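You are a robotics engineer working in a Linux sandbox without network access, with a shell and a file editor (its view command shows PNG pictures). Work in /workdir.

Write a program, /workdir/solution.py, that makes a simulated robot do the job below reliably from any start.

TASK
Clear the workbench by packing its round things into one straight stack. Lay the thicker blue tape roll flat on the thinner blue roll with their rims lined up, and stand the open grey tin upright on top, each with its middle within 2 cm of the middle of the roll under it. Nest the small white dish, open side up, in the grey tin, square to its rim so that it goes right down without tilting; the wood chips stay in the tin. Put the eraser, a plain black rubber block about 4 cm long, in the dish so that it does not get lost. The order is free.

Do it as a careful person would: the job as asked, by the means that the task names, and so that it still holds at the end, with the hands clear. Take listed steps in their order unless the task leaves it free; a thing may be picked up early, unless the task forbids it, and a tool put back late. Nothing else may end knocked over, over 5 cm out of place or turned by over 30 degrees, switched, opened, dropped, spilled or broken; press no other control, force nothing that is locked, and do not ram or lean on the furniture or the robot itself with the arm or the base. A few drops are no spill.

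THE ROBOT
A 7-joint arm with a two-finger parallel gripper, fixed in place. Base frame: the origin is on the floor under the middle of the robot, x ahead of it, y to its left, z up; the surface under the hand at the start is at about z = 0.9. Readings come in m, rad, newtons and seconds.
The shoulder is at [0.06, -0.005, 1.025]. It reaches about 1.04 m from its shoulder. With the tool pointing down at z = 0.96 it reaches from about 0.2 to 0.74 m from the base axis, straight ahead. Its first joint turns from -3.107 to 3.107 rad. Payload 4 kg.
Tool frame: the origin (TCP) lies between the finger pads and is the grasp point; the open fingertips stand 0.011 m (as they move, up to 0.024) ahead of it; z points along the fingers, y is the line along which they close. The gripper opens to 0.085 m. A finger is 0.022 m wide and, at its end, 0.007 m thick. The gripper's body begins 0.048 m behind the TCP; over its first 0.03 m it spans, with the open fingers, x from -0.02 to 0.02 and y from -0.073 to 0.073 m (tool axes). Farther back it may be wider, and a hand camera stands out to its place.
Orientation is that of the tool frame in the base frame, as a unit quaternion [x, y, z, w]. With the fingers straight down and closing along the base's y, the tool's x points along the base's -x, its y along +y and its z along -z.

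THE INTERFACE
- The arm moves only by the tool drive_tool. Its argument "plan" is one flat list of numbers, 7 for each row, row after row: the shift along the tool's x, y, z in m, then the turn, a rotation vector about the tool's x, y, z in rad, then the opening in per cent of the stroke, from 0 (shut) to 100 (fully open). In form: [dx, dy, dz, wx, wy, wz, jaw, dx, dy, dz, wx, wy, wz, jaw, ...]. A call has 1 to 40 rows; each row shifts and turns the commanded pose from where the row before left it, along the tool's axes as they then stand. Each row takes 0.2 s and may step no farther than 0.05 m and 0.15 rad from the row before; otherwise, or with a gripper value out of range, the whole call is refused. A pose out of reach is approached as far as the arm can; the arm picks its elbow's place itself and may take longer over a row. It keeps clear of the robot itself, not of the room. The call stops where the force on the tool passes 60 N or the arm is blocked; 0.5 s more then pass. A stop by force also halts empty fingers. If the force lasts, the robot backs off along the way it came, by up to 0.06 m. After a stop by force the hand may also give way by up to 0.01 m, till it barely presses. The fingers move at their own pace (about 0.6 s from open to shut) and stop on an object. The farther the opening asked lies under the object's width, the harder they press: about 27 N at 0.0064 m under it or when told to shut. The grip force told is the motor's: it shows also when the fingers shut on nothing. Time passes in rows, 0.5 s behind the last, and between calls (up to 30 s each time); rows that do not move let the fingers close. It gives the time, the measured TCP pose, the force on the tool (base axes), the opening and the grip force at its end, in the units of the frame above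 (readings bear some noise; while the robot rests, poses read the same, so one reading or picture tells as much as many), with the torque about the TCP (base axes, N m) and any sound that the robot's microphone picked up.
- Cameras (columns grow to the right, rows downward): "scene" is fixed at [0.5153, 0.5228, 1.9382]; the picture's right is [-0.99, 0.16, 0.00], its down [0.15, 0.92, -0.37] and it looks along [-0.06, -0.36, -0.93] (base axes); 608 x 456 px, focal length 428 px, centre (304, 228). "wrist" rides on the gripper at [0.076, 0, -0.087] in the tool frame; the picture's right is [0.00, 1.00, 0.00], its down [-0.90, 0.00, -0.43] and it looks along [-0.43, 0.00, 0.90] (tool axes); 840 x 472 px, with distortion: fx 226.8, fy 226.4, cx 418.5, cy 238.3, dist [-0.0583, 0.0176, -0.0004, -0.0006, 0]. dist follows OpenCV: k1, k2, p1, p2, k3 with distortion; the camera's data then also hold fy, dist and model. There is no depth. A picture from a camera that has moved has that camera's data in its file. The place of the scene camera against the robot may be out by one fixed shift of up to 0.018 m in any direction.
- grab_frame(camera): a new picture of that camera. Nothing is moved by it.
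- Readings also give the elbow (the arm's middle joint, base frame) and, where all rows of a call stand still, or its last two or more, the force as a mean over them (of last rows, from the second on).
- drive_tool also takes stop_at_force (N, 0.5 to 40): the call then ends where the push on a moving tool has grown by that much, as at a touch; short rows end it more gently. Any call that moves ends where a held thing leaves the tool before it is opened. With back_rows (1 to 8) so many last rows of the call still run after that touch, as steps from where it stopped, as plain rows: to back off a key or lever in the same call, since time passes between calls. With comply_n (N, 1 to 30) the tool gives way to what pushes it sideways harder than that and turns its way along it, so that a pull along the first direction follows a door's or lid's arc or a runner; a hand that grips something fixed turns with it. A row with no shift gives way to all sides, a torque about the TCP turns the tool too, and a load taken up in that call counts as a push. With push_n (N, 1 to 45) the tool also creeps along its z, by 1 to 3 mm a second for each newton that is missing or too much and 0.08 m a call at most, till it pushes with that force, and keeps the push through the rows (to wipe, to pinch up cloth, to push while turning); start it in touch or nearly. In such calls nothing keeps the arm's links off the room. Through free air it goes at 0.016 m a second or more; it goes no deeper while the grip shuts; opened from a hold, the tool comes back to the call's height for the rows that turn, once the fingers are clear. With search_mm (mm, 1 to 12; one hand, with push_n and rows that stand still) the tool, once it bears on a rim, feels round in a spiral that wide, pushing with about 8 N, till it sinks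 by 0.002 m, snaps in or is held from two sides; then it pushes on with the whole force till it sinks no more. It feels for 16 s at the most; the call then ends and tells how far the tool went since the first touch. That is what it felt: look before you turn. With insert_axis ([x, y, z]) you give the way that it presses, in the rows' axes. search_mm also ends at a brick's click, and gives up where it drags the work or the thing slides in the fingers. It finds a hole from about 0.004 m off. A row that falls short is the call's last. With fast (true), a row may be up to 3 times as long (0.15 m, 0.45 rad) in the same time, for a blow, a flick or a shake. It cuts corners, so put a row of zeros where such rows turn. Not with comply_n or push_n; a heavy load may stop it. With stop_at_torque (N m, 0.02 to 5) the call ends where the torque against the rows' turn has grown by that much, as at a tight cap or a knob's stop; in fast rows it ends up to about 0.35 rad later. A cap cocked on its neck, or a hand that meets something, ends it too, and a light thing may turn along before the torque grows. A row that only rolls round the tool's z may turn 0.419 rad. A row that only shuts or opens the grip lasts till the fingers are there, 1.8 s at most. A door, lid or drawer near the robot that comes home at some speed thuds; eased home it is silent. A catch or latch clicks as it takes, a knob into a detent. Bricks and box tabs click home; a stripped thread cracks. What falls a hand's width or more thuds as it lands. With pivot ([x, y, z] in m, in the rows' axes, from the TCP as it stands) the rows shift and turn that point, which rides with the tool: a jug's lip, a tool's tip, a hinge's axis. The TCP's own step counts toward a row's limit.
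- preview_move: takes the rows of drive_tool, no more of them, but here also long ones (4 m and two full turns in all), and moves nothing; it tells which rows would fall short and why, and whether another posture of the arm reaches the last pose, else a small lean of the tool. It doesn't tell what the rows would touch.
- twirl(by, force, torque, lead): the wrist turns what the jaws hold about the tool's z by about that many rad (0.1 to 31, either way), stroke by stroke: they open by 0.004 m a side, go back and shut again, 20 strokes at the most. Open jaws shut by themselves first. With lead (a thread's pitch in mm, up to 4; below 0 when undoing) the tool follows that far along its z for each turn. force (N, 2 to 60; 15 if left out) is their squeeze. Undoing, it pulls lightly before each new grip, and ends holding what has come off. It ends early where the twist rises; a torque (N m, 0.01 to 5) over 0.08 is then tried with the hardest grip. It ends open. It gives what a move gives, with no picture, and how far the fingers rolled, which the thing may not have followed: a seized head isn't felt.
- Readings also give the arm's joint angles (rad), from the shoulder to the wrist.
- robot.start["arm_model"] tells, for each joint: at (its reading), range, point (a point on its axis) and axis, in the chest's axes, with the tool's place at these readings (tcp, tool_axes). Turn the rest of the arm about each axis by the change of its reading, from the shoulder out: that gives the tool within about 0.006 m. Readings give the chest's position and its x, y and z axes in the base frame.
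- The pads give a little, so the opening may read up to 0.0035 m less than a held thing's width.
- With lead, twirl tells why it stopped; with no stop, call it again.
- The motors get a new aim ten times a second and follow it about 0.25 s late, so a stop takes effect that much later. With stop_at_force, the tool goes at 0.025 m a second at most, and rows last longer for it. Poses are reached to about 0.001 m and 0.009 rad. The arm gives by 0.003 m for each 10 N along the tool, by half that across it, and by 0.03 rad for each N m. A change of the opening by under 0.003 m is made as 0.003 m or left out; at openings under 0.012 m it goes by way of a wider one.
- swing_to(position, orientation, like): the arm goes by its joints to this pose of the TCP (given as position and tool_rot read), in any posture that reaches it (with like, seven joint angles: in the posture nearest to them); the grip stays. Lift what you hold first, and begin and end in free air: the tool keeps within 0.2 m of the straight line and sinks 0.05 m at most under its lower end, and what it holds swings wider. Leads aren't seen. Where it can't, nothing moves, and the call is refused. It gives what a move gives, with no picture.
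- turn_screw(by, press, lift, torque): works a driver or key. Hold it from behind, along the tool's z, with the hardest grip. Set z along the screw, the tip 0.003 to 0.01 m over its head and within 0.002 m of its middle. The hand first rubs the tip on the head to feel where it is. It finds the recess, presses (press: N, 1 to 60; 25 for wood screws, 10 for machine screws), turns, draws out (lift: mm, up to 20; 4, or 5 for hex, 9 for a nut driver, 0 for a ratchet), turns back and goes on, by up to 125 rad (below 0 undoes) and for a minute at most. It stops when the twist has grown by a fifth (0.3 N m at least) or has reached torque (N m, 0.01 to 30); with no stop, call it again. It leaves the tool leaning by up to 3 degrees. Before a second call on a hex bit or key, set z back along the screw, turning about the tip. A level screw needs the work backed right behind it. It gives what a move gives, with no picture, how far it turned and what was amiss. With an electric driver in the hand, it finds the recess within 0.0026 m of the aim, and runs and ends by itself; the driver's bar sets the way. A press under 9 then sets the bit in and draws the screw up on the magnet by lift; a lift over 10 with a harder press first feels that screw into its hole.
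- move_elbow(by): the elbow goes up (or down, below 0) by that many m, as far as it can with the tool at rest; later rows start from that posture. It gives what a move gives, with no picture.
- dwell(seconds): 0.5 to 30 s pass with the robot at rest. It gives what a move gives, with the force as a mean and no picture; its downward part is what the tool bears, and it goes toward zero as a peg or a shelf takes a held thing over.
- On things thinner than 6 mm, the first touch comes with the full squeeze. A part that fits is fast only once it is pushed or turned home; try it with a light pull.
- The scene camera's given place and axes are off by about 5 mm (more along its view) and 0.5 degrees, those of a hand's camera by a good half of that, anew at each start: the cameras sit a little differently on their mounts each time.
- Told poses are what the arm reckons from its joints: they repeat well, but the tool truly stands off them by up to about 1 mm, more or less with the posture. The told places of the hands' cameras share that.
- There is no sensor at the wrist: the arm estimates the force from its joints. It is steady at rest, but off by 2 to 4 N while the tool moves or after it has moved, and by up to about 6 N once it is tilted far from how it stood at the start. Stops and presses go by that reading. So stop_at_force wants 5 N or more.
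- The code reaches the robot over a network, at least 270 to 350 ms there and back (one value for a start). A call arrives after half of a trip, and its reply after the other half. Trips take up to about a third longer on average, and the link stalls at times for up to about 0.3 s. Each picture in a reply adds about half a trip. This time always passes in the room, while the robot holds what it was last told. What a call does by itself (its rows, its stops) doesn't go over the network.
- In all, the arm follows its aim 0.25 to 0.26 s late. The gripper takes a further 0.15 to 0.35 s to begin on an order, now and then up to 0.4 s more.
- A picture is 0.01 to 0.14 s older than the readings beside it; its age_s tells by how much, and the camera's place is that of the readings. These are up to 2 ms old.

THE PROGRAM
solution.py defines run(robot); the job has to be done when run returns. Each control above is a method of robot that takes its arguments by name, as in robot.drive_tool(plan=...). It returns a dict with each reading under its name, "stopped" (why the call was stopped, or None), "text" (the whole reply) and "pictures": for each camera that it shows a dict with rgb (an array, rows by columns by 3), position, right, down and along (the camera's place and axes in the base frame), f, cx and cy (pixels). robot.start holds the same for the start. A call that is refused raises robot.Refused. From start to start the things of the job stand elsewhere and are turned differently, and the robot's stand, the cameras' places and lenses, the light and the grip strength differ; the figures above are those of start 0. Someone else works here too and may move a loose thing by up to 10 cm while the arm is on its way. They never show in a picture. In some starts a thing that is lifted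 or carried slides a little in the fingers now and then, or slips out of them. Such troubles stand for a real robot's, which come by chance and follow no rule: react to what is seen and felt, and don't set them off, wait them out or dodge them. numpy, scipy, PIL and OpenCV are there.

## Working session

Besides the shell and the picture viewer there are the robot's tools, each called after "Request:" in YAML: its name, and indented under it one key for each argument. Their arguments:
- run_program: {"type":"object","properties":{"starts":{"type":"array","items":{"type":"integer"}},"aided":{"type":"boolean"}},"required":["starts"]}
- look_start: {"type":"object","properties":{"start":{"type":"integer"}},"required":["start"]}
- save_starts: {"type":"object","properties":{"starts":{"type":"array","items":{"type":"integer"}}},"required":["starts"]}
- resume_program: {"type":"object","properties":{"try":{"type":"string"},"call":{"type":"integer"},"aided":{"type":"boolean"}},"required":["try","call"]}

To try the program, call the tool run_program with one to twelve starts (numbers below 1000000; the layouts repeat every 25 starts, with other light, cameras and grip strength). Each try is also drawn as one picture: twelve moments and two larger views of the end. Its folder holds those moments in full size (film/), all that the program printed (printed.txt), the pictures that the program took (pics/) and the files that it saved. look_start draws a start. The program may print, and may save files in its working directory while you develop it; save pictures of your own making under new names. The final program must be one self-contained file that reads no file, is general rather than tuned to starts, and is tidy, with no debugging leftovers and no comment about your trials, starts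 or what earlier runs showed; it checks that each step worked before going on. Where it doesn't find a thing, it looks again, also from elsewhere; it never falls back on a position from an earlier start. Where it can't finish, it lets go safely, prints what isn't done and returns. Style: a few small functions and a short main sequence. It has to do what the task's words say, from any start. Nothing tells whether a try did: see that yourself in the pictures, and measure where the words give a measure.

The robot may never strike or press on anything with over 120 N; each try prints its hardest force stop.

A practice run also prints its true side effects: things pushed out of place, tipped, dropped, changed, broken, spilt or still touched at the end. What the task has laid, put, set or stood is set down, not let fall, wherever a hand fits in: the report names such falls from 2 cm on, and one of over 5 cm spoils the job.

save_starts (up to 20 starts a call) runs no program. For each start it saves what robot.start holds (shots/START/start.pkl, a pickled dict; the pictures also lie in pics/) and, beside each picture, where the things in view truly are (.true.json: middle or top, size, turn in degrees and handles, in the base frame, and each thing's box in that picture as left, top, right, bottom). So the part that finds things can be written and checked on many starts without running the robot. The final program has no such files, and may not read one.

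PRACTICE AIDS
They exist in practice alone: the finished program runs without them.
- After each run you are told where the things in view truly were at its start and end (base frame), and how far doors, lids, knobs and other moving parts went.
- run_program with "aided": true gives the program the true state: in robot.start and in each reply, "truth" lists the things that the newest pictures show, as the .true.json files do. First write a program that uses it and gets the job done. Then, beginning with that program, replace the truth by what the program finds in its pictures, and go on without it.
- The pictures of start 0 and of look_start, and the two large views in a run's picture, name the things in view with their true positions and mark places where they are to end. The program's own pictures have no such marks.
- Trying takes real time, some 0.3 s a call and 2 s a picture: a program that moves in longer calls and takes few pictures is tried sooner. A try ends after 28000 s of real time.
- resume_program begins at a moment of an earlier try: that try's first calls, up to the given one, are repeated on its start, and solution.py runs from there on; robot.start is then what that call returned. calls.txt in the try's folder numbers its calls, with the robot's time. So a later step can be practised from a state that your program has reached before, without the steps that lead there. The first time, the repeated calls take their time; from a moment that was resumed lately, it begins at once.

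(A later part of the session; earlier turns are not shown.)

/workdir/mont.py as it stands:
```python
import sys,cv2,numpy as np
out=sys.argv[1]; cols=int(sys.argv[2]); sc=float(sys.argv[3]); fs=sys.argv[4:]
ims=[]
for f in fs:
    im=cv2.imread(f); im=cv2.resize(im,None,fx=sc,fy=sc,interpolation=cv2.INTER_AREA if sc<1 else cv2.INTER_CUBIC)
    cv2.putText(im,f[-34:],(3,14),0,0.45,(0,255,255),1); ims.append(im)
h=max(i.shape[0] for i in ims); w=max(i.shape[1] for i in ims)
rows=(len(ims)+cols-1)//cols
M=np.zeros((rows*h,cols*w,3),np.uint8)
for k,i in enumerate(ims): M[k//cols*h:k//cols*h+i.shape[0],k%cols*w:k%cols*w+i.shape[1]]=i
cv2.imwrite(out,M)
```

View /workdir/v/a.png

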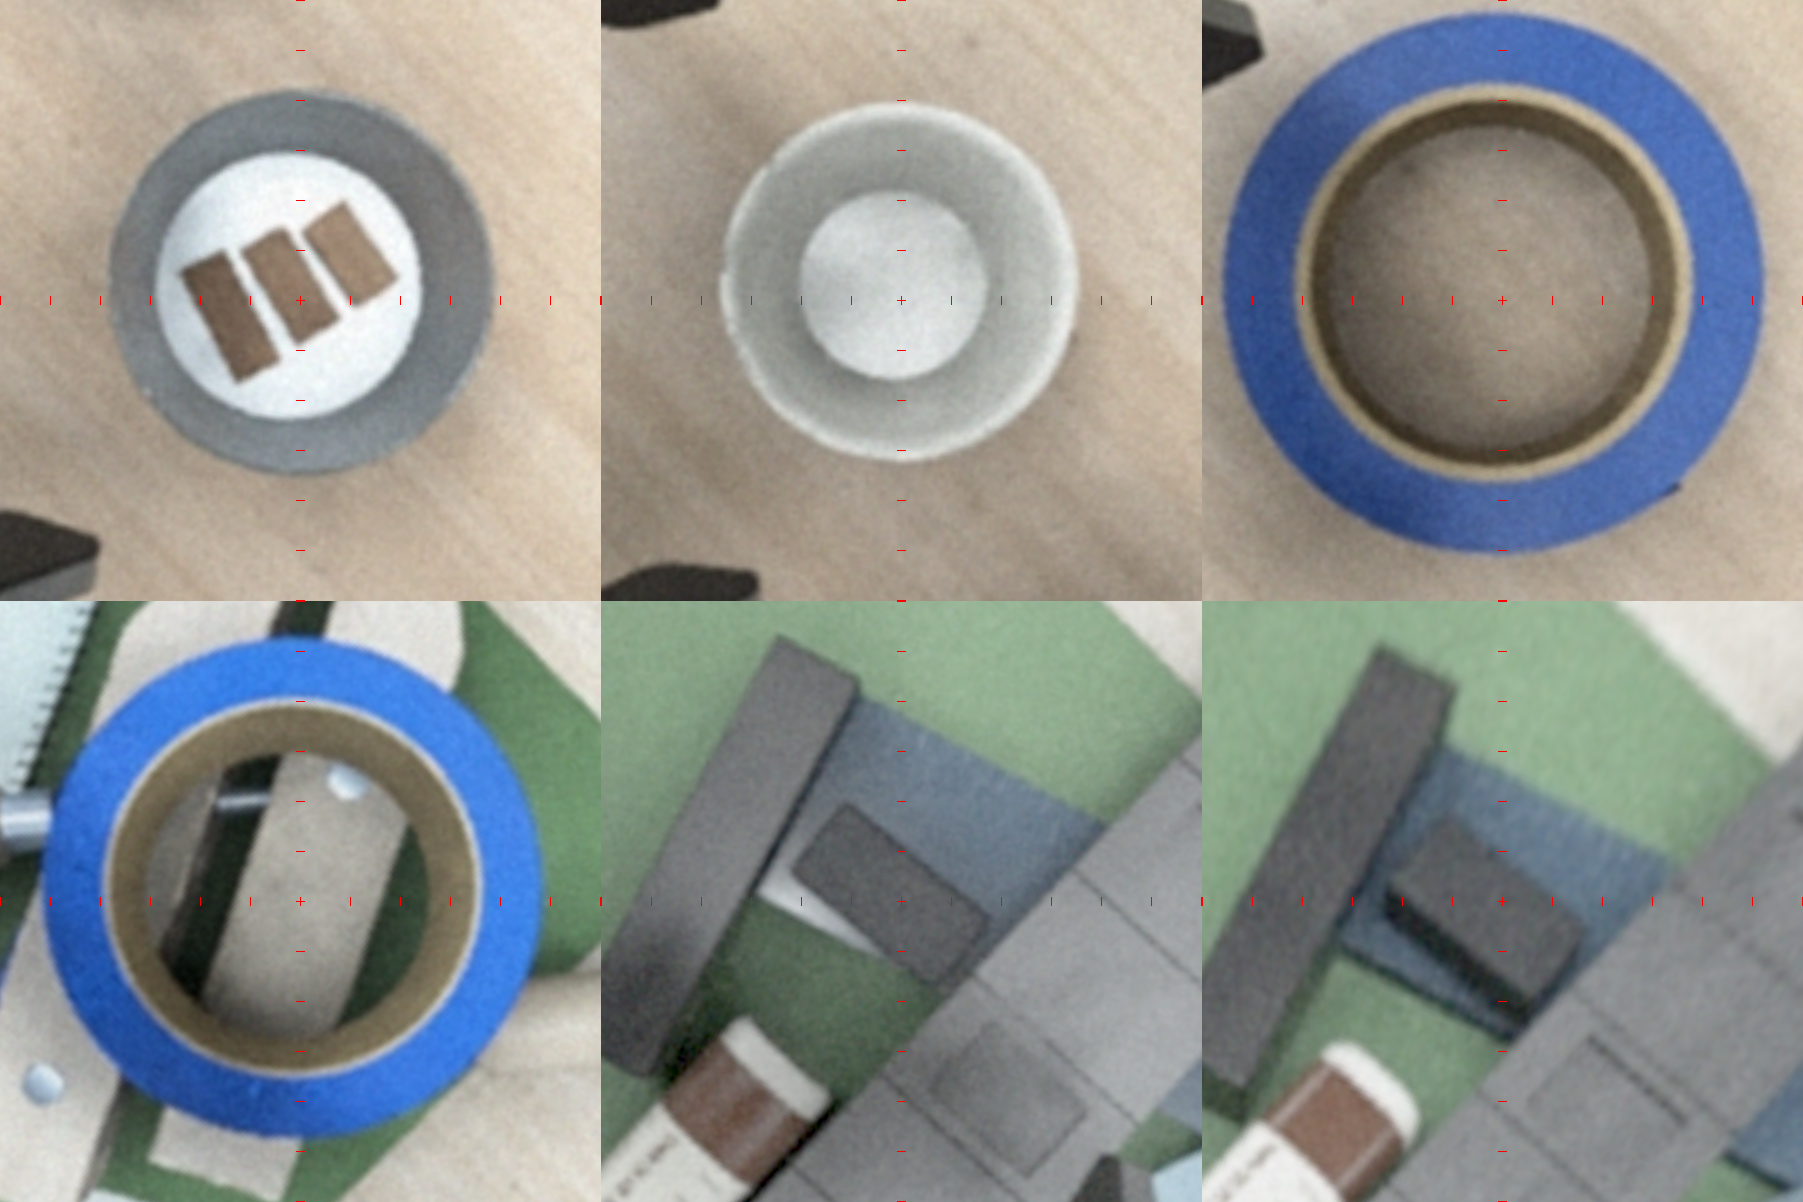

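```bash
cd /workdir; cat > base_exp.py <<'E'
import numpy as np, pickle
from scipy.spatial.transform import Rotation as Ro
np.set_printoptions(precision=4,suppress=True,linewidth=160)
UP=np.array([0,0,1.])
def hand(az, tilt, roll=0.0):
    R = Ro.from_euler('z', az) * Ro.from_euler('y', -tilt) * Ro.from_euler('x', np.pi) * Ro.from_euler('z', roll)
    return R.as_matrix()
def tip(w): return 0.011+np.sqrt(0.0571**2-(w/2-0.0055)**2)-0.0435
def azi(c): return np.arctan2(c[1],c[0]-0.06)
class Arm:
    def __init__(s, robot):
        s.r = robot; s.take(robot.start); s.jaw = 0.085
    def take(s,r):
        s.last=r; s.p=np.array(r['position']); s.R=Ro.from_quat(r['tool_rot']).as_matrix()
    def swing(s,p,R):
        s.take(s.r.swing_to(position=[float(x) for x in p], orientation=[float(x) for x in Ro.from_matrix(R).as_quat()]))
    def go(s, p=None, R=None, jaw=None, step=0.04, tag='', fix=0, **kw):
        R = s.R if R is None else R
        p = s.p if p is None else np.array(p, float)
        if jaw is not None: s.jaw = jaw
        w = Ro.from_matrix(s.R.T @ R).as_rotvec()
        n = int(max(1, np.ceil(np.linalg.norm(p - s.p) / step), np.ceil(np.linalg.norm(w) / 0.14)))
        rows = []; Rk = s.R
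        for k in range(n):
            rows += list(Rk.T @ (p - s.p) / n) + list(w / n) + [min(100,s.jaw/0.085*100)]
            Rk = Rk @ Ro.from_rotvec(w / n).as_matrix()
        s.take(s.r.drive_tool(plan=[float(x) for x in rows], **kw))
        r=s.last
        print(tag,'t',r['time_s'],'at',s.p,'err mm',((s.p-p)*1000).round(1),'rot',Ro.from_matrix(R.T@s.R).as_rotvec().round(3),'F',r['contact_force'],'w',r['gripper_width'],'g',r['grasp_force'],r['stopped'],[k for k in r if k not in s.r.start and k[:6]!='joints'])
        if fix: return s.go(p,R,tag=tag+'+',fix=fix-1)
        return r
    def truth(s,*names,cam='wrist'):
        r=s.r.grab_frame(camera=cam)
        T={}
        for t in r['truth']:
            T[t['name']]=t
            if any(n in t['name'] for n in names): print('    ',t['name'],t['centre'],'tilt',t.get('tilt'),'yaw',t.get('yaw'),t.get('foot_top_z'))
        return T
E
cat base_exp.py > solution.py; cat >> solution.py <<'E'
def run(robot):
    a = Arm(robot)
    T = {t['name']: t for t in robot.start['truth']}
    d=np.array(T['white oil dish']['centre']); t=np.array(T['scrap tin']['centre'])
    R=hand(azi(d),0.0)
    a.swing([d[0],d[1],1.1],R)
    a.go([d[0],d[1],0.98],R,jaw=0.025,fix=1)
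    z=0.937-0.016+tip(0.04)
    a.go([d[0],d[1],z],R,fix=1)
    a.truth('dish')
    for w in (0.032,0.036,0.040,0.044,0.048):
        a.go(jaw=w,tag='open %.3f'%w)
        a.truth('dish')
        if a.last['gripper_width']<w-0.002: break
    a.go(a.p+0.02*UP,R,step=0.01); a.truth('dish')
    a.go(a.p+0.06*UP,R,step=0.02); a.truth('dish')
    a.go([t[0],t[1],a.p[2]],R,step=0.02,fix=1); a.truth('dish','tin')
    a.go([t[0],t[1],z+0.035],R,step=0.02); a.truth('dish','tin')
    a.go([t[0],t[1],z+0.010],R,step=0.005,stop_at_force=6); a.truth('dish','tin')
    a.go(jaw=0.025); a.truth('dish','tin')
    a.go(a.p+0.08*UP); a.truth('dish','tin','chip')
E
```

```text
(no output)
```

Request:
run_program:
  starts: [0]
  aided: true

```text
start 0: the program ran to its end; ended at 39 s after 31 calls; force stops 0; side effects: none; picture: runs/004_start0/film.png
truly, at the start (base frame, m): blue masking tape roll middle [0.48, 0.37, 0.971], turned -45.0 degrees; masking tape middle [0.699, 0.198, 0.912], turned 42.0 degrees; scrap tin middle [0.664, -0.084, 0.93], turned -63.0 degrees; white oil dish middle [0.62, 0.04, 0.918], turned 40.0 degrees; black eraser middle [0.303, 0.592, 0.914], turned -39.0 degrees; fret spacing card middle [0.425, 0.21, 0.902], turned -107.0 degrees; blue pencil middle [0.381, 0.32, 0.906], turned -117.0 degrees; mahogany offcut middle [0.228, 0.281, 0.933], turned -90.0 degrees; wooden handscrew clamp middle [0.438, 0.387, 0.925], turned -108.0 degrees; inner handscrew handle middle [0.38, 0.39, 0.927], turned to -0.0 degrees (shut 0.0, open 360.0); outer handscrew handle middle [0.553, 0.333, 0.926], turned to -0.0 degrees (shut 0.0, open 360.0); handscrew jaw middle [0.49, 0.386, 0.925], turned to -0.0 degrees (shut -12.0, open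 38.0); spiral notepad middle [0.336, 0.428, 0.905], turned -111.0 degrees; loose ebony fretboard middle [0.268, 0.483, 0.912], turned -132.0 degrees; wood chip middle [0.648, -0.092, 0.908], turned -63.0 degrees; wood chip middle [0.664, -0.084, 0.908], turned -59.0 degrees
truly, at the end (base frame, m): blue masking tape roll middle [0.48, 0.37, 0.971], turned -45.0 degrees; masking tape middle [0.699, 0.198, 0.912], turned 42.0 degrees; scrap tin middle [0.663, -0.085, 0.93], turned -63.0 degrees; white oil dish middle [0.663, -0.085, 0.942], turned 39.0 degrees; black eraser middle [0.303, 0.592, 0.914], turned -39.0 degrees; fret spacing card middle [0.425, 0.21, 0.902], turned -107.0 degrees; outer handscrew handle middle [0.553, 0.333, 0.926], turned to -0.0 degrees (shut 0.0, open 360.0)
truly, parts that move: inner handscrew handle turns from 0 (shut) to 360 (open) degrees: -0 at the start, -0 to -0 on the way, -0 at the end; outer handscrew handle turns from 0 (shut) to 360 (open) degrees: -0 at the start, -0 to -0 on the way, -0 at the end; handscrew jaw turns from -12 (shut) to 38 (open) degrees: -0 at the start, -0 to -0 on the way, -0 at the end
. 0.] F [-1.4, 0.3, 0.8] w 0.0444 g 0.1 None ['mean force']
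     white oil dish [0.62, 0.04, 0.919] tilt 1 yaw 39.0 [0.9, 0.938]
open 0.048 t 22.7 at [0.6208 0.0397 0.9438] err mm [ 0.1 -0.1 -0.1] rot [0. 0. 0.] F [-1.1, 0.2, 0.8] w 0.0429 g 0.0 None ['mean force']
     white oil dish [0.62, 0.039, 0.918] tilt 0 yaw 39.0 [0.9, 0.937]
 t 24.6 at [0.62   0.0396 0.9639] err mm [-0.8 -0.1  0.1] rot [ 0.002  0.004 -0.005] F [0.9, 1.0, -2.2] w 0.0487 g 0.1 None []
     white oil dish [0.619, 0.039, 0.939] tilt 0 yaw 40.0 [0.92, 0.957]
 t 26.6 at [0.6206 0.04   1.0241] err mm [0.6 0.4 0.2] rot [-0.004 -0.002  0.003] F [-0.5, -1.7, -2.3] w 0.0487 g 0.2 None []
     white oil dish [0.619, 0.04, 0.999] tilt 0 yaw 39.0 [0.98, 1.017]
 t 29.4 at [ 0.6644 -0.0842  1.0236] err mm [ 0.4 -0.2 -0.5] rot [-0.002 -0.004 -0.005] F [-1.2, 1.2, 0.9] w 0.0487 g 0.1 None []
+ t 30.4 at [ 0.6644 -0.0832  1.0247] err mm [0.4 0.8 0.6] rot [ 0.002  0.006 -0.001] F [-1.7, -0.5, -0.9] w 0.0487 g 0.1 None []
     scrap tin [0.664, -0.084, 0.93] tilt 0 yaw -63.0 [0.9, 0.96]
     white oil dish [0.663, -0.084, 0.999] tilt 1 yaw 39.0 [0.98, 1.018]
 t 32.3 at [ 0.6635 -0.0839  0.9788] err mm [-0.5  0.1  0.1] rot [0.002 0.002 0.001] F [-1.0, 1.5, 0.7] w 0.0487 g 0.0 None []
     scrap tin [0.664, -0.084, 0.93] tilt 0 yaw -63.0 [0.9, 0.96]
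     white oil dish [0.662, -0.085, 0.953] tilt 0 yaw 39.0 [0.934, 0.972]
 t 34.4 at [ 0.6639 -0.0845  0.9671] err mm [-0.1 -0.5 13.4] rot [0.002 0.002 0.001] F [0.8, 0.4, 1.5] w 0.0487 g 0.1 stopped in row 4: the force on the tool changed by as much as was asked; the commanded pose now lies on the row's line, as far along as the tool got ['stopped in row 4']
     scrap tin [0.663, -0.085, 0.93] tilt 0 yaw -63.0 [0.9, 0.96]
     white oil dish [0.663, -0.085, 0.942] tilt 0 yaw 39.0 [0.924, 0.961]
 t 36.5 at [ 0.6639 -0.0845  0.9672] err mm [0.  0.  0.1] rot [0. 0. 0.] F [0.9, 0.3, 1.2] w 0.0249 g 0.1 None ['mean force']
     scrap tin [0.663, -0.085, 0.93] tilt 0 yaw -63.0 [0.9, 0.96]
     white oil dish [0.663, -0.085, 0.942] tilt 0 yaw 39.0 [0.924, 0.961]
 t 38.1 at [ 0.6641 -0.0841  1.0477] err mm [0.2 0.4 0.5] rot [-0.     0.002 -0.002] F [1.1, -0.8, -0.5] w 0.0249 g 0.2 None []
     scrap tin [0.663, -0.085, 0.93] tilt 0 yaw -63.0 [0.9, 0.96]
     white oil dish [0.663, -0.085, 0.942] tilt 0 yaw 39.0 [0.924, 0.961]
     wood chip [0.663, -0.085, 0.908] tilt 0 yaw -59.0 [0.904, 0.913]
     wood chip [0.646, -0.093, 0.908] tilt 0 yaw -63.0 [0.904, 0.913]
```

```bash
cd /workdir; head -16 runs/004_start0/printed.txt; ls runs/004_start0/film;  python3 mont.py v/a.png 2 1 $(ls runs/004_start0/pics/*wrist.png | tail -8 | sed -n '1p;3p;5p;8p')
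```

```text
 t 10.2 at [0.6209 0.0407 0.9802] err mm [0.9 0.7 0.2] rot [ 0.002  0.006 -0.005] F [-0.4, -1.1, 1.9] w 0.0249 g 0.1 None []
+ t 11.2 at [0.6201 0.0392 0.9806] err mm [ 0.1 -0.8  0.6] rot [ 0.004 -0.004  0.005] F [0.5, 0.8, -0.1] w 0.0249 g 0.1 None []
 t 12.3 at [0.6195 0.0403 0.9428] err mm [-0.5  0.3 -0.9] rot [-0.006  0.004 -0.005] F [1.7, -0.8, -1.2] w 0.0249 g 0.0 None []
+ t 13.4 at [0.6208 0.0396 0.9441] err mm [ 0.8 -0.4  0.4] rot [ 0.004 -0.002 -0.005] F [0.4, 0.5, 0.4] w 0.0249 g 0.1 None []
     white oil dish [0.62, 0.04, 0.918] tilt 0 yaw 40.0 [0.9, 0.937]
open 0.032 t 15.2 at [0.6208 0.0397 0.9441] err mm [0.  0.1 0. ] rot [0.   0.   0.01] F [-1.4, 0.4, 0.5] w 0.0316 g 0.0 None ['mean force']
     white oil dish [0.62, 0.04, 0.918] tilt 0 yaw 40.0 [0.9, 0.937]
open 0.036 t 16.9 at [0.6208 0.0398 0.9441] err mm [0.  0.1 0. ] rot [0. 0. 0.] F [-1.4, 0.6, 0.5] w 0.0357 g 0.0 None ['mean force']
     white oil dish [0.62, 0.04, 0.918] tilt 0 yaw 39.0 [0.9, 0.937]
open 0.040 t 18.7 at [0.6207 0.0397 0.944 ] err mm [-0.1 -0.1 -0.1] rot [ 0.    -0.002  0.   ] F [-1.2, 0.1, 0.7] w 0.04 g 0.0 None ['mean force']
     white oil dish [0.62, 0.04, 0.919] tilt 0 yaw 39.0 [0.9, 0.937]
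open 0.044 t 20.7 at [0.6207 0.0398 0.9439] err mm [ 0.   0.1 -0.1] rot [0. 0. 0.] F [-1.4, 0.3, 0.8] w 0.0444 g 0.1 None ['mean force']
     white oil dish [0.62, 0.04, 0.919] tilt 1 yaw 39.0 [0.9, 0.938]
open 0.048 t 22.7 at [0.6208 0.0397 0.9438] err mm [ 0.1 -0.1 -0.1] rot [0. 0. 0.] F [-1.1, 0.2, 0.8] w 0.0429 g 0.0 None ['mean force']
     white oil dish [0.62, 0.039, 0.918] tilt 0 yaw 39.0 [0.9, 0.937]
 t 24.6 at [0.62   0.0396 0.9639] err mm [-0.8 -0.1  0.1] rot [ 0.002  0.004 -0.005] F [0.9, 1.0, -2.2] w 0.0487 g 0.1 None []
00_0s.png
01_8s.png
02_8s.png
03_13s.png
04_19s.png
05_19s.png
06_25s.png
07_25s.png
08_30s.png
09_36s.png
10_36s.png
11_39s.png
```

View /workdir/v/a.png

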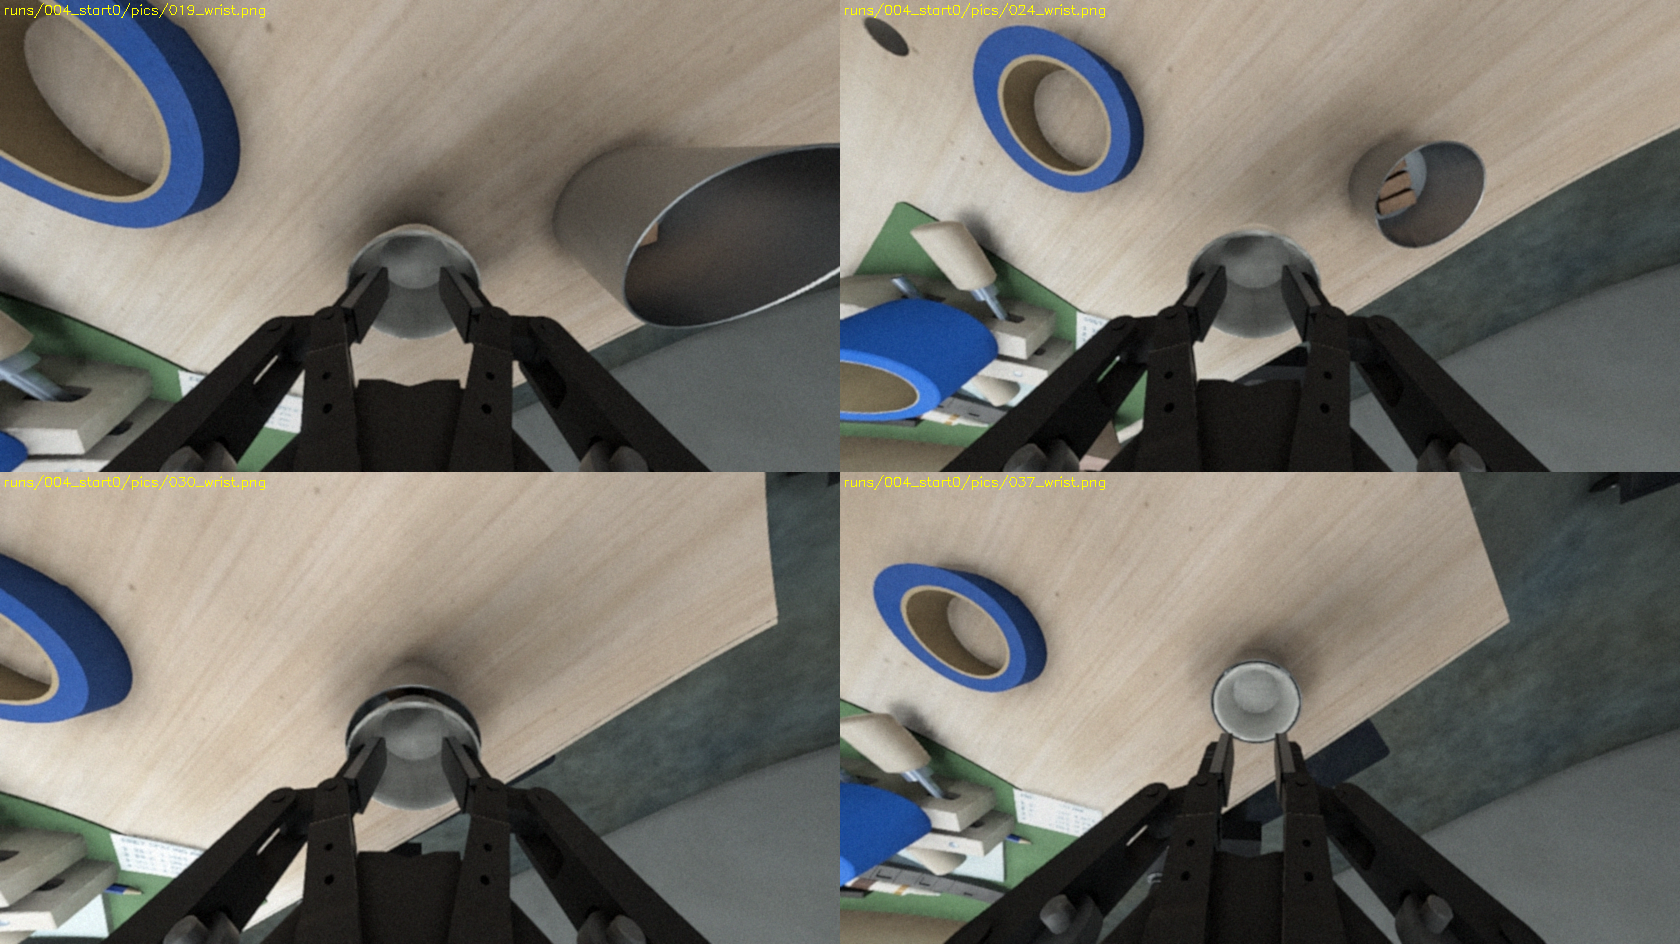

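View /workdir/runs/004_start0/film.png

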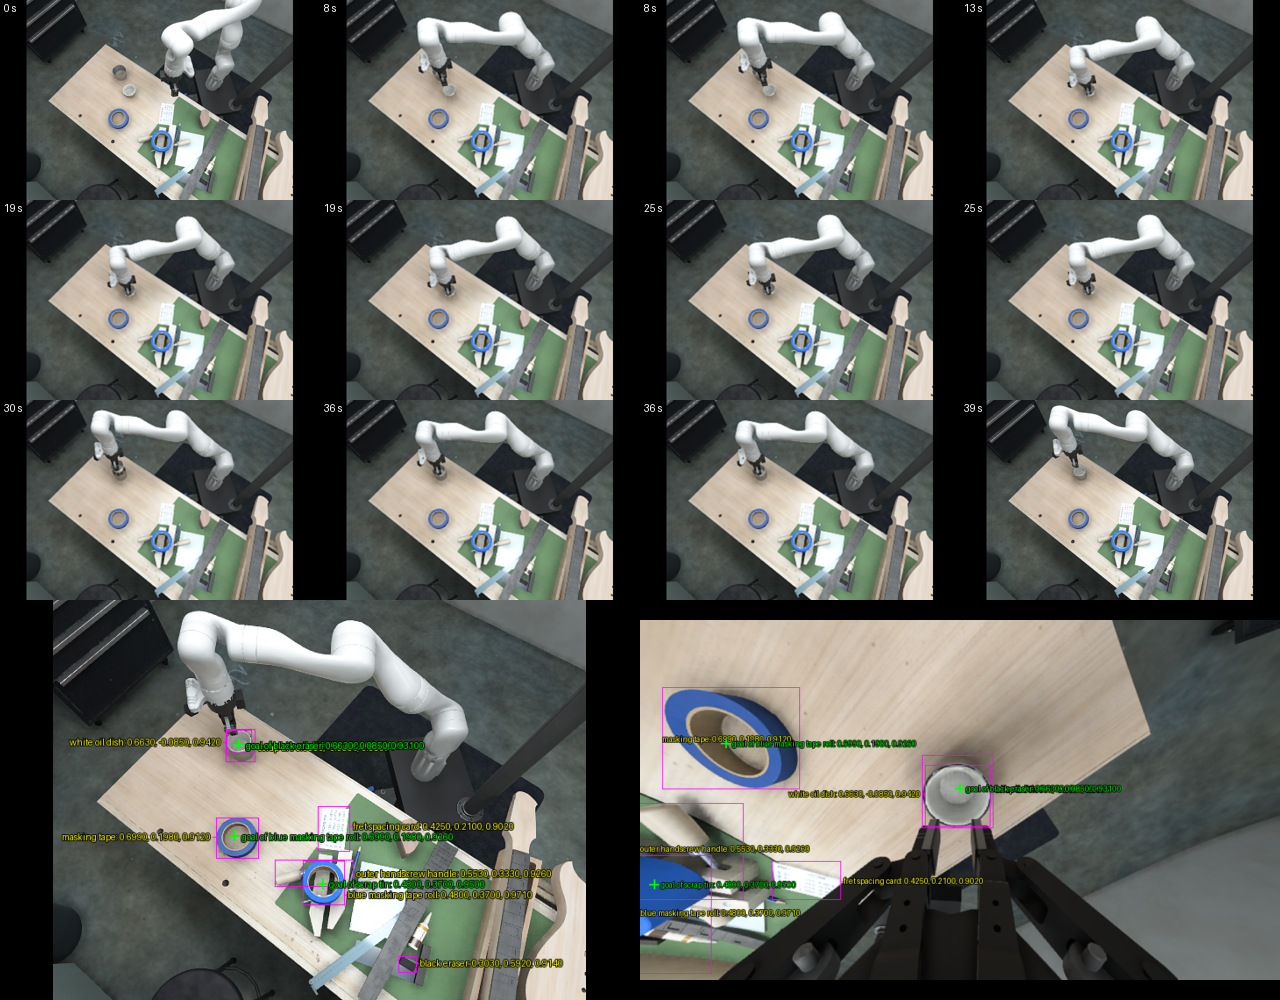

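```bash
cd /workdir; tail -9 runs/004_start0/calls.txt; cat base_exp.py > solution.py; cat >> solution.py <<'E'
def run(robot):
    a = Arm(robot); a.jaw=0.048
    a.truth('dish','tin')
    p0=a.p.copy(); R0=a.R.copy()
    for k in range(1,9):
        a.go(p0+0.006*UP,a.R)
        R=R0@Ro.from_euler('z',np.radians(4*k)).as_matrix()
        a.go(p0+0.006*UP,R)
        a.go(p0-0.013*UP,R,step=0.002,stop_at_force=6,tag='yaw %d'%(4*k))
        a.truth('dish','tin')
        if a.p[2]<p0[2]-0.005: break
    a.go(p0-0.013*UP,a.R,step=0.002,stop_at_force=15,tag='push')
    a.truth('dish','tin')
    a.go(jaw=0.025); a.truth('dish','tin')
    a.go(a.p+0.08*UP); a.truth('dish','tin','chip')
E
```

```text
23 30.7 s grab_frame
24 32.3 s drive_tool
25 32.5 s grab_frame
26 34.4 s drive_tool
27 34.7 s grab_frame
28 36.5 s drive_tool
29 36.8 s grab_frame
30 38.1 s drive_tool
31 38.4 s grab_frame
```

Request:
resume_program:
  try: "004_start0"
  call: 27
  aided: true

```text
start 0: the program ran to its end; ended at 75 s after 39 calls; force stops 0; side effects: none; picture: runs/005_start0/film.png
truly, at the start (base frame, m): blue masking tape roll middle [0.48, 0.37, 0.971], turned -45.0 degrees; masking tape middle [0.699, 0.198, 0.912], turned 42.0 degrees; scrap tin middle [0.664, -0.084, 0.93], turned -63.0 degrees; white oil dish middle [0.62, 0.04, 0.918], turned 40.0 degrees; black eraser middle [0.303, 0.592, 0.914], turned -39.0 degrees; fret spacing card middle [0.425, 0.21, 0.902], turned -107.0 degrees; blue pencil middle [0.381, 0.32, 0.906], turned -117.0 degrees; mahogany offcut middle [0.228, 0.281, 0.933], turned -90.0 degrees; wooden handscrew clamp middle [0.438, 0.387, 0.925], turned -108.0 degrees; inner handscrew handle middle [0.38, 0.39, 0.927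], turned to -0.0 degrees (shut 0.0, open 360.0); outer handscrew handle middle [0.553, 0.333, 0.926], turned to -0.0 degrees (shut 0.0, open 360.0); handscrew jaw middle [0.49, 0.386, 0.925], turned to -0.0 degrees (shut -12.0, open 38.0); spiral notepad middle [0.336, 0.428, 0.905], turned -111.0 degrees; loose ebony fretboard middle [0.268, 0.483, 0.912], turned -132.0 degrees; wood chip middle [0.648, -0.092, 0.908], turned -63.0 degrees; wood chip middle [0.664, -0.084, 0.908], turned -59.0 degrees
truly, at the end (base frame, m): blue masking tape roll middle [0.48, 0.37, 0.971], turned -45.0 degrees; masking tape middle [0.699, 0.198, 0.912], turned 42.0 degrees; scrap tin middle [0.661, -0.092, 0.93], turned -91.0 degrees; white oil dish middle [0.661, -0.092, 0.941], turned 12.0 degrees; black eraser middle [0.303, 0.592, 0.914], turned -39.0 degrees; fret spacing card middle [0.425, 0.21, 0.902], turned -107.0 degrees
truly, parts that move: inner handscrew handle turns from 0 (shut) to 360 (open) degrees: -0 at the start, -0 to -0 on the way, -0 at the end; outer handscrew handle turns from 0 (shut) to 360 (open) degrees: -0 at the start, -0 to -0 on the way, -0 at the end; handscrew jaw turns from -12 (shut) to 38 (open) degrees: -0 at the start, -0 to -0 on the way, -0 at the end
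 [ 0.664  -0.085   0.9746] err mm [ 0.1 -0.4  1. ] rot [0.003 0.004 0.002] F [0.1, 0.0, 4.4] w 0.0476 g 0.0 None []
 t 62.4 at [ 0.6627 -0.0834  0.9747] err mm [-1.2  1.2  1.1] rot [ 0.    -0.006 -0.006] F [-0.5, 0.0, 3.5] w 0.0476 g 0.0 None []
yaw 28 t 63.8 at [ 0.6629 -0.0835  0.9748] err mm [-1.   1.1 20.2] rot [-0.    -0.008 -0.006] F [-1.7, -0.3, 0.8] w 0.0476 g 0.1 stopped in row 3: the force on the tool changed by as much as was asked; the commanded pose now lies on the row's line, as far along as the tool got ['stopped in row 3']
     scrap tin [0.663, -0.084, 0.93] tilt 0 yaw -87.0 [0.9, 0.96]
     white oil dish [0.663, -0.084, 0.941] tilt 0 yaw 16.0 [0.923, 0.96]
 t 65.3 at [ 0.664  -0.0841  0.9748] err mm [0.1 0.5 1.2] rot [-0.002  0.002  0.01 ] F [-1.4, 0.7, 2.4] w 0.0476 g 0.1 None []
 t 66.3 at [ 0.6641 -0.086   0.9745] err mm [ 0.2 -1.4  0.9] rot [ 0.001 -0.002 -0.006] F [-1.2, 1.9, 6.4] w 0.0476 g 0.1 None []
yaw 32 t 68.0 at [ 0.6641 -0.0858  0.9745] err mm [ 0.2 -1.2 19.9] rot [ 0.002  0.008 -0.004] F [0.5, 2.0, 3.6] w 0.0476 g 0.1 stopped in row 4: the force on the tool changed by as much as was asked; the commanded pose now lies on the row's line, as far along as the tool got ['stopped in row 4']
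     scrap tin [0.665, -0.086, 0.93] tilt 0 yaw -91.0 [0.9, 0.96]
     white oil dish [0.665, -0.086, 0.941] tilt 0 yaw 12.0 [0.923, 0.96]
push t 70.7 at [ 0.6639 -0.0852  0.9747] err mm [ 0.  -0.6 20.1] rot [-0.005 -0.005 -0.   ] F [-1.4, -0.8, 3.5] w 0.0476 g 0.1 stopped in row 8: the force on the tool changed by as much as was asked; the commanded pose now lies on the row's line, as far along as the tool got ['stopped in row 8']
     scrap tin [0.664, -0.086, 0.93] tilt 0 yaw -91.0 [0.9, 0.96]
     white oil dish [0.664, -0.085, 0.941] tilt 0 yaw 12.0 [0.922, 0.96]
 t 72.6 at [ 0.6652 -0.083   0.9767] err mm [1.3 2.2 2. ] rot [ 0.009  0.002 -0.002] F [0.0, 1.1, 4.3] w 0.0249 g 0.4 None ['mean force']
     scrap tin [0.661, -0.092, 0.93] tilt 0 yaw -91.0 [0.9, 0.96]
     white oil dish [0.661, -0.092, 0.941] tilt 0 yaw 12.0 [0.922, 0.96]
 t 74.2 at [ 0.6647 -0.085   1.0542] err mm [-0.5 -2.  -2.5] rot [-0.008  0.002  0.002] F [-1.8, 0.0, -0.7] w 0.0244 g 0.1 None []
     scrap tin [0.661, -0.092, 0.93] tilt 0 yaw -91.0 [0.9, 0.96]
     white oil dish [0.661, -0.092, 0.941] tilt 0 yaw 12.0 [0.922, 0.96]
     wood chip [0.661, -0.093, 0.908] tilt 0 yaw -87.0 [0.904, 0.913]
     wood chip [0.643, -0.092, 0.908] tilt 0 yaw -91.0 [0.904, 0.913]
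```

```bash
cd /workdir; cut -c1-150 runs/005_start0/printed.txt | head -36;  python3 mont.py v/a.png 2 1 $(ls runs/005_start0/pics/*wrist.png | tail -12 | sed -n '2p;9p;11p;12p')
```

```text
     scrap tin [0.663, -0.085, 0.93] tilt 0 yaw -63.0 [0.9, 0.96]
     white oil dish [0.663, -0.085, 0.942] tilt 0 yaw 39.0 [0.924, 0.961]
 t 36.5 at [ 0.6641 -0.0845  0.9748] err mm [0.2 0.1 1.2] rot [-0.     0.002 -0.   ] F [-2.0, -0.2, 1.8] w 0.0481 g 0.1 None []
 t 37.5 at [ 0.6638 -0.0842  0.9746] err mm [-0.1  0.4  1. ] rot [-0.004 -0.004  0.002] F [0.4, -1.5, 2.3] w 0.0484 g 0.1 None []
yaw 4 t 39.0 at [ 0.6634 -0.0841  0.9728] err mm [-0.5  0.5 18.2] rot [-0.004 -0.008  0.004] F [0.8, -0.4, 1.1] w 0.0481 g 0.0 stopped in row 4: the f
     scrap tin [0.663, -0.085, 0.93] tilt 0 yaw -67.0 [0.9, 0.96]
     white oil dish [0.663, -0.085, 0.942] tilt 0 yaw 35.0 [0.923, 0.961]
 t 40.5 at [ 0.6634 -0.0854  0.9745] err mm [-0.5 -0.8  0.9] rot [0.    0.002 0.   ] F [-0.1, 0.3, 0.3] w 0.0481 g 0.1 None []
 t 41.5 at [ 0.6645 -0.0841  0.9752] err mm [0.6 0.5 1.6] rot [ 0.004 -0.002 -0.002] F [1.5, 0.2, 2.6] w 0.0481 g 0.1 None []
yaw 8 t 43.0 at [ 0.6644 -0.0844  0.9751] err mm [ 0.5  0.2 20.5] rot [ 0.004  0.    -0.002] F [0.7, -0.2, 2.4] w 0.0476 g 0.0 stopped in row 4: the f
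     scrap tin [0.665, -0.085, 0.93] tilt 0 yaw -71.0 [0.9, 0.96]
     white oil dish [0.665, -0.085, 0.942] tilt 0 yaw 32.0 [0.923, 0.96]
 t 44.5 at [ 0.6643 -0.0843  0.9751] err mm [0.4 0.3 1.5] rot [ 0.     0.002 -0.   ] F [0.2, -0.2, 4.3] w 0.0481 g 0.1 None []
 t 45.5 at [ 0.6642 -0.084   0.9752] err mm [0.3 0.6 1.6] rot [-0.004  0.002 -0.007] F [-1.0, 0.7, 3.4] w 0.0476 g 0.0 None []
yaw 12 t 47.1 at [ 0.6641 -0.0843  0.9752] err mm [ 0.2  0.3 20.6] rot [-0.002  0.006 -0.005] F [-1.0, -0.3, 0.1] w 0.0473 g 0.0 stopped in row 4: the
     scrap tin [0.665, -0.085, 0.93] tilt 0 yaw -74.0 [0.9, 0.96]
     white oil dish [0.665, -0.085, 0.942] tilt 0 yaw 29.0 [0.923, 0.96]
 t 48.6 at [ 0.6636 -0.0845  0.9751] err mm [-0.3  0.1  1.5] rot [-0.003 -0.008 -0.   ] F [0.1, -1.0, 2.8] w 0.0476 g 0.0 None []
 t 49.6 at [ 0.6646 -0.0849  0.975 ] err mm [ 0.7 -0.3  1.4] rot [0.002 0.004 0.001] F [0.9, -1.0, 4.4] w 0.0476 g 0.0 None []
yaw 16 t 51.2 at [ 0.6644 -0.085   0.9749] err mm [ 0.5 -0.4 20.3] rot [0.002 0.    0.003] F [-0.7, 0.1, 1.9] w 0.0476 g 0.1 stopped in row 4: the for
     scrap tin [0.665, -0.085, 0.93] tilt 0 yaw -77.0 [0.9, 0.96]
     white oil dish [0.665, -0.085, 0.942] tilt 0 yaw 26.0 [0.923, 0.96]
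 t 52.7 at [ 0.6639 -0.0852  0.9747] err mm [ 0.  -0.6  1.1] rot [ 0.     0.004 -0.002] F [0.6, -0.5, 3.3] w 0.0476 g 0.0 None []
 t 53.7 at [ 0.6635 -0.0843  0.9749] err mm [-0.4  0.3  1.3] rot [ 0.001 -0.006  0.002] F [-2.2, 0.4, 4.9] w 0.0476 g 0.0 None []
yaw 20 t 55.5 at [ 0.6633 -0.0845  0.9748] err mm [-0.6  0.1 20.2] rot [0.002 0.    0.004] F [-0.4, -0.3, 0.8] w 0.0476 g 0.0 stopped in row 5: the fo
     scrap tin [0.664, -0.085, 0.93] tilt 0 yaw -81.0 [0.9, 0.96]
     white oil dish [0.664, -0.085, 0.941] tilt 0 yaw 22.0 [0.923, 0.96]
 t 57.0 at [ 0.6642 -0.084   0.9748] err mm [0.3 0.6 1.2] rot [-0.001 -0.006  0.   ] F [-1.6, -0.3, 2.6] w 0.0476 g 0.1 None []
 t 58.2 at [ 0.6646 -0.0851  0.9747] err mm [ 0.7 -0.5  1.1] rot [ 0.001  0.008 -0.003] F [-1.0, -0.5, 4.3] w 0.0476 g 0.1 None []
yaw 24 t 59.9 at [ 0.6646 -0.0851  0.9748] err mm [ 0.7 -0.5 20.2] rot [-0.002  0.003 -0.003] F [-0.8, 1.5, 1.7] w 0.0476 g 0.0 stopped in row 4: the 
     scrap tin [0.665, -0.085, 0.93] tilt 0 yaw -84.0 [0.9, 0.96]
     white oil dish [0.665, -0.085, 0.941] tilt 0 yaw 19.0 [0.923, 0.96]
 t 61.4 at [ 0.664  -0.085   0.9746] err mm [ 0.1 -0.4  1. ] rot [0.003 0.004 0.002] F [0.1, 0.0, 4.4] w 0.0476 g 0.0 None []
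 t 62.4 at [ 0.6627 -0.0834  0.9747] err mm [-1.2  1.2  1.1] rot [ 0.    -0.006 -0.006] F [-0.5, 0.0, 3.5] w 0.0476 g 0.0 None []
yaw 28 t 63.8 at [ 0.6629 -0.0835  0.9748] err mm [-1.   1.1 20.2] rot [-0.    -0.008 -0.006] F [-1.7, -0.3, 0.8] w 0.0476 g 0.1 stopped in row 3: the
     scrap tin [0.663, -0.084, 0.93] tilt 0 yaw -87.0 [0.9, 0.96]
```

View /workdir/v/a.png

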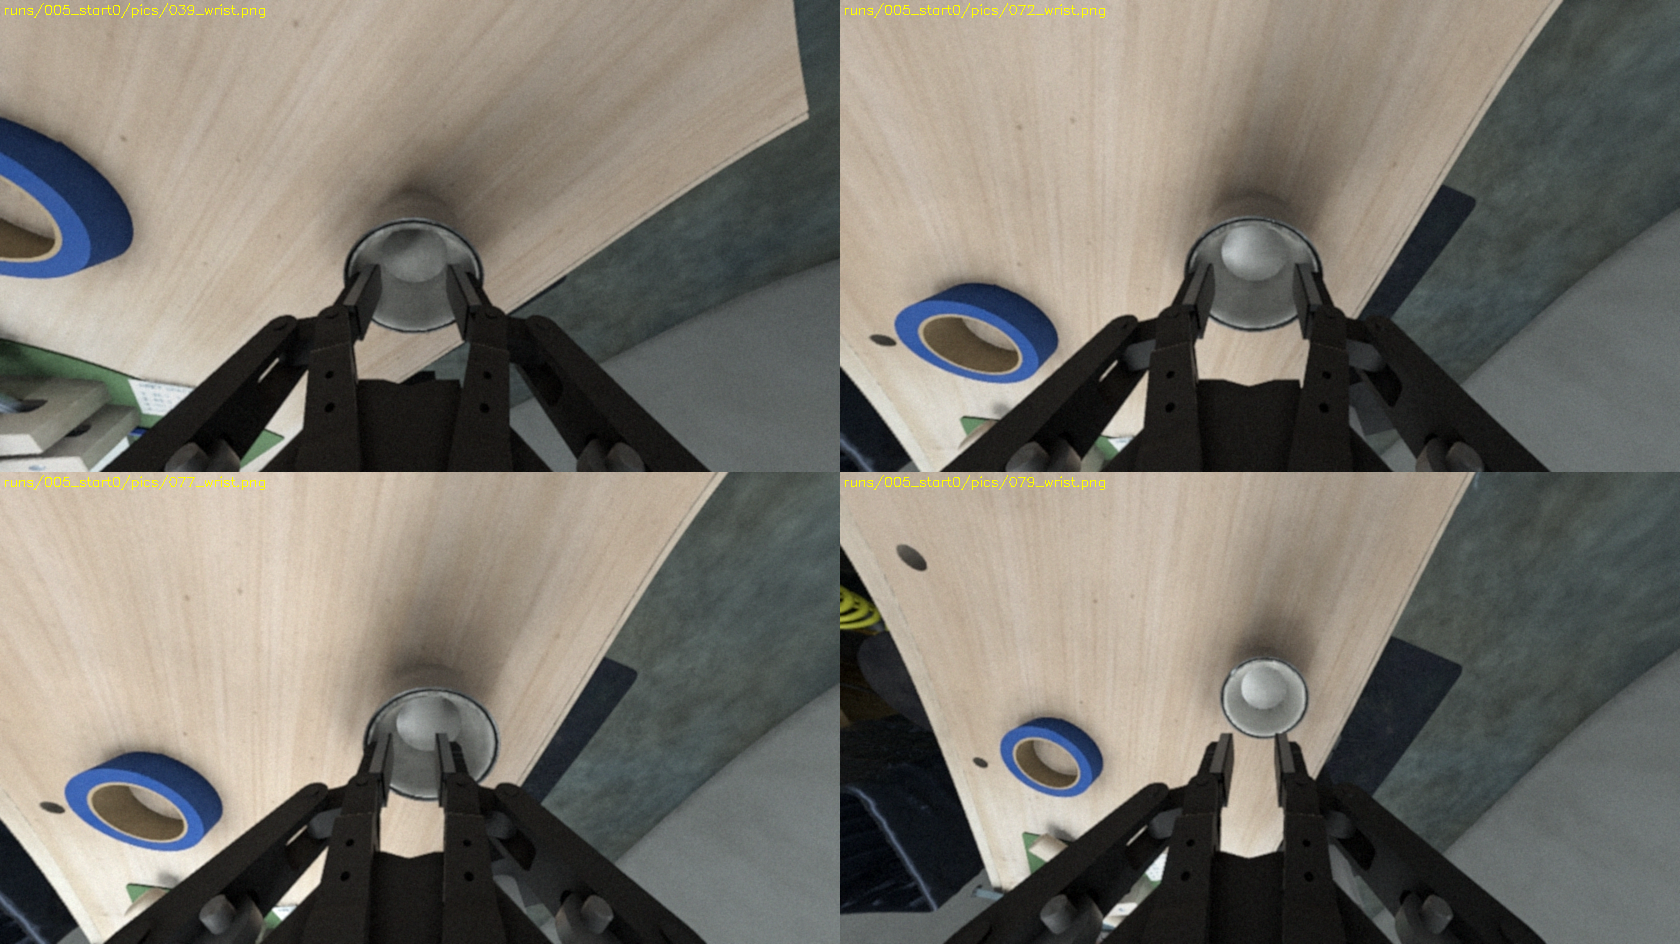

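```bash
cd /workdir; cat base_exp.py > solution.py; cat >> solution.py <<'E'
def run(robot):
    a = Arm(robot)
    T = {t['name']: t for t in robot.start['truth']}
    d=np.array(T['white oil dish']['centre']); t=np.array(T['scrap tin']['centre'])
    R=hand(azi(d),0.0)
    a.swing([d[0],d[1],1.1],R)
    T=a.truth('dish','tin');d=np.array(T['white oil dish']['centre'])
    a.go([d[0],d[1],0.98],R,jaw=0.025)
    z=0.937-0.016+tip(0.04)
    a.go([d[0],d[1],z],R)
    a.go(jaw=0.052,tag='open')
    a.go(a.p+0.075*UP,R,step=0.02); T=a.truth('dish')
    t=np.array(T['scrap tin']['centre'])
    a.go([t[0],t[1],a.p[2]],R,step=0.02); T=a.truth('dish','tin')
    off=np.array(T['white oil dish']['centre'])-a.p; t=np.array(T['scrap tin']['centre'])
    a.go([t[0]-off[0],t[1]-off[1],0.948-off[2]],R,step=0.01); a.truth('dish','tin')
    a.go(jaw=0.025); 
    a.go(a.p+0.08*UP); T=a.truth('dish','tin')
    print('RESULT rel yaw',(T['white oil dish']['yaw']-T['scrap tin']['yaw'])%360,T['white oil dish']['foot_top_z'],T['white oil dish']['tilt'])
E
```

```text
(no output)
```

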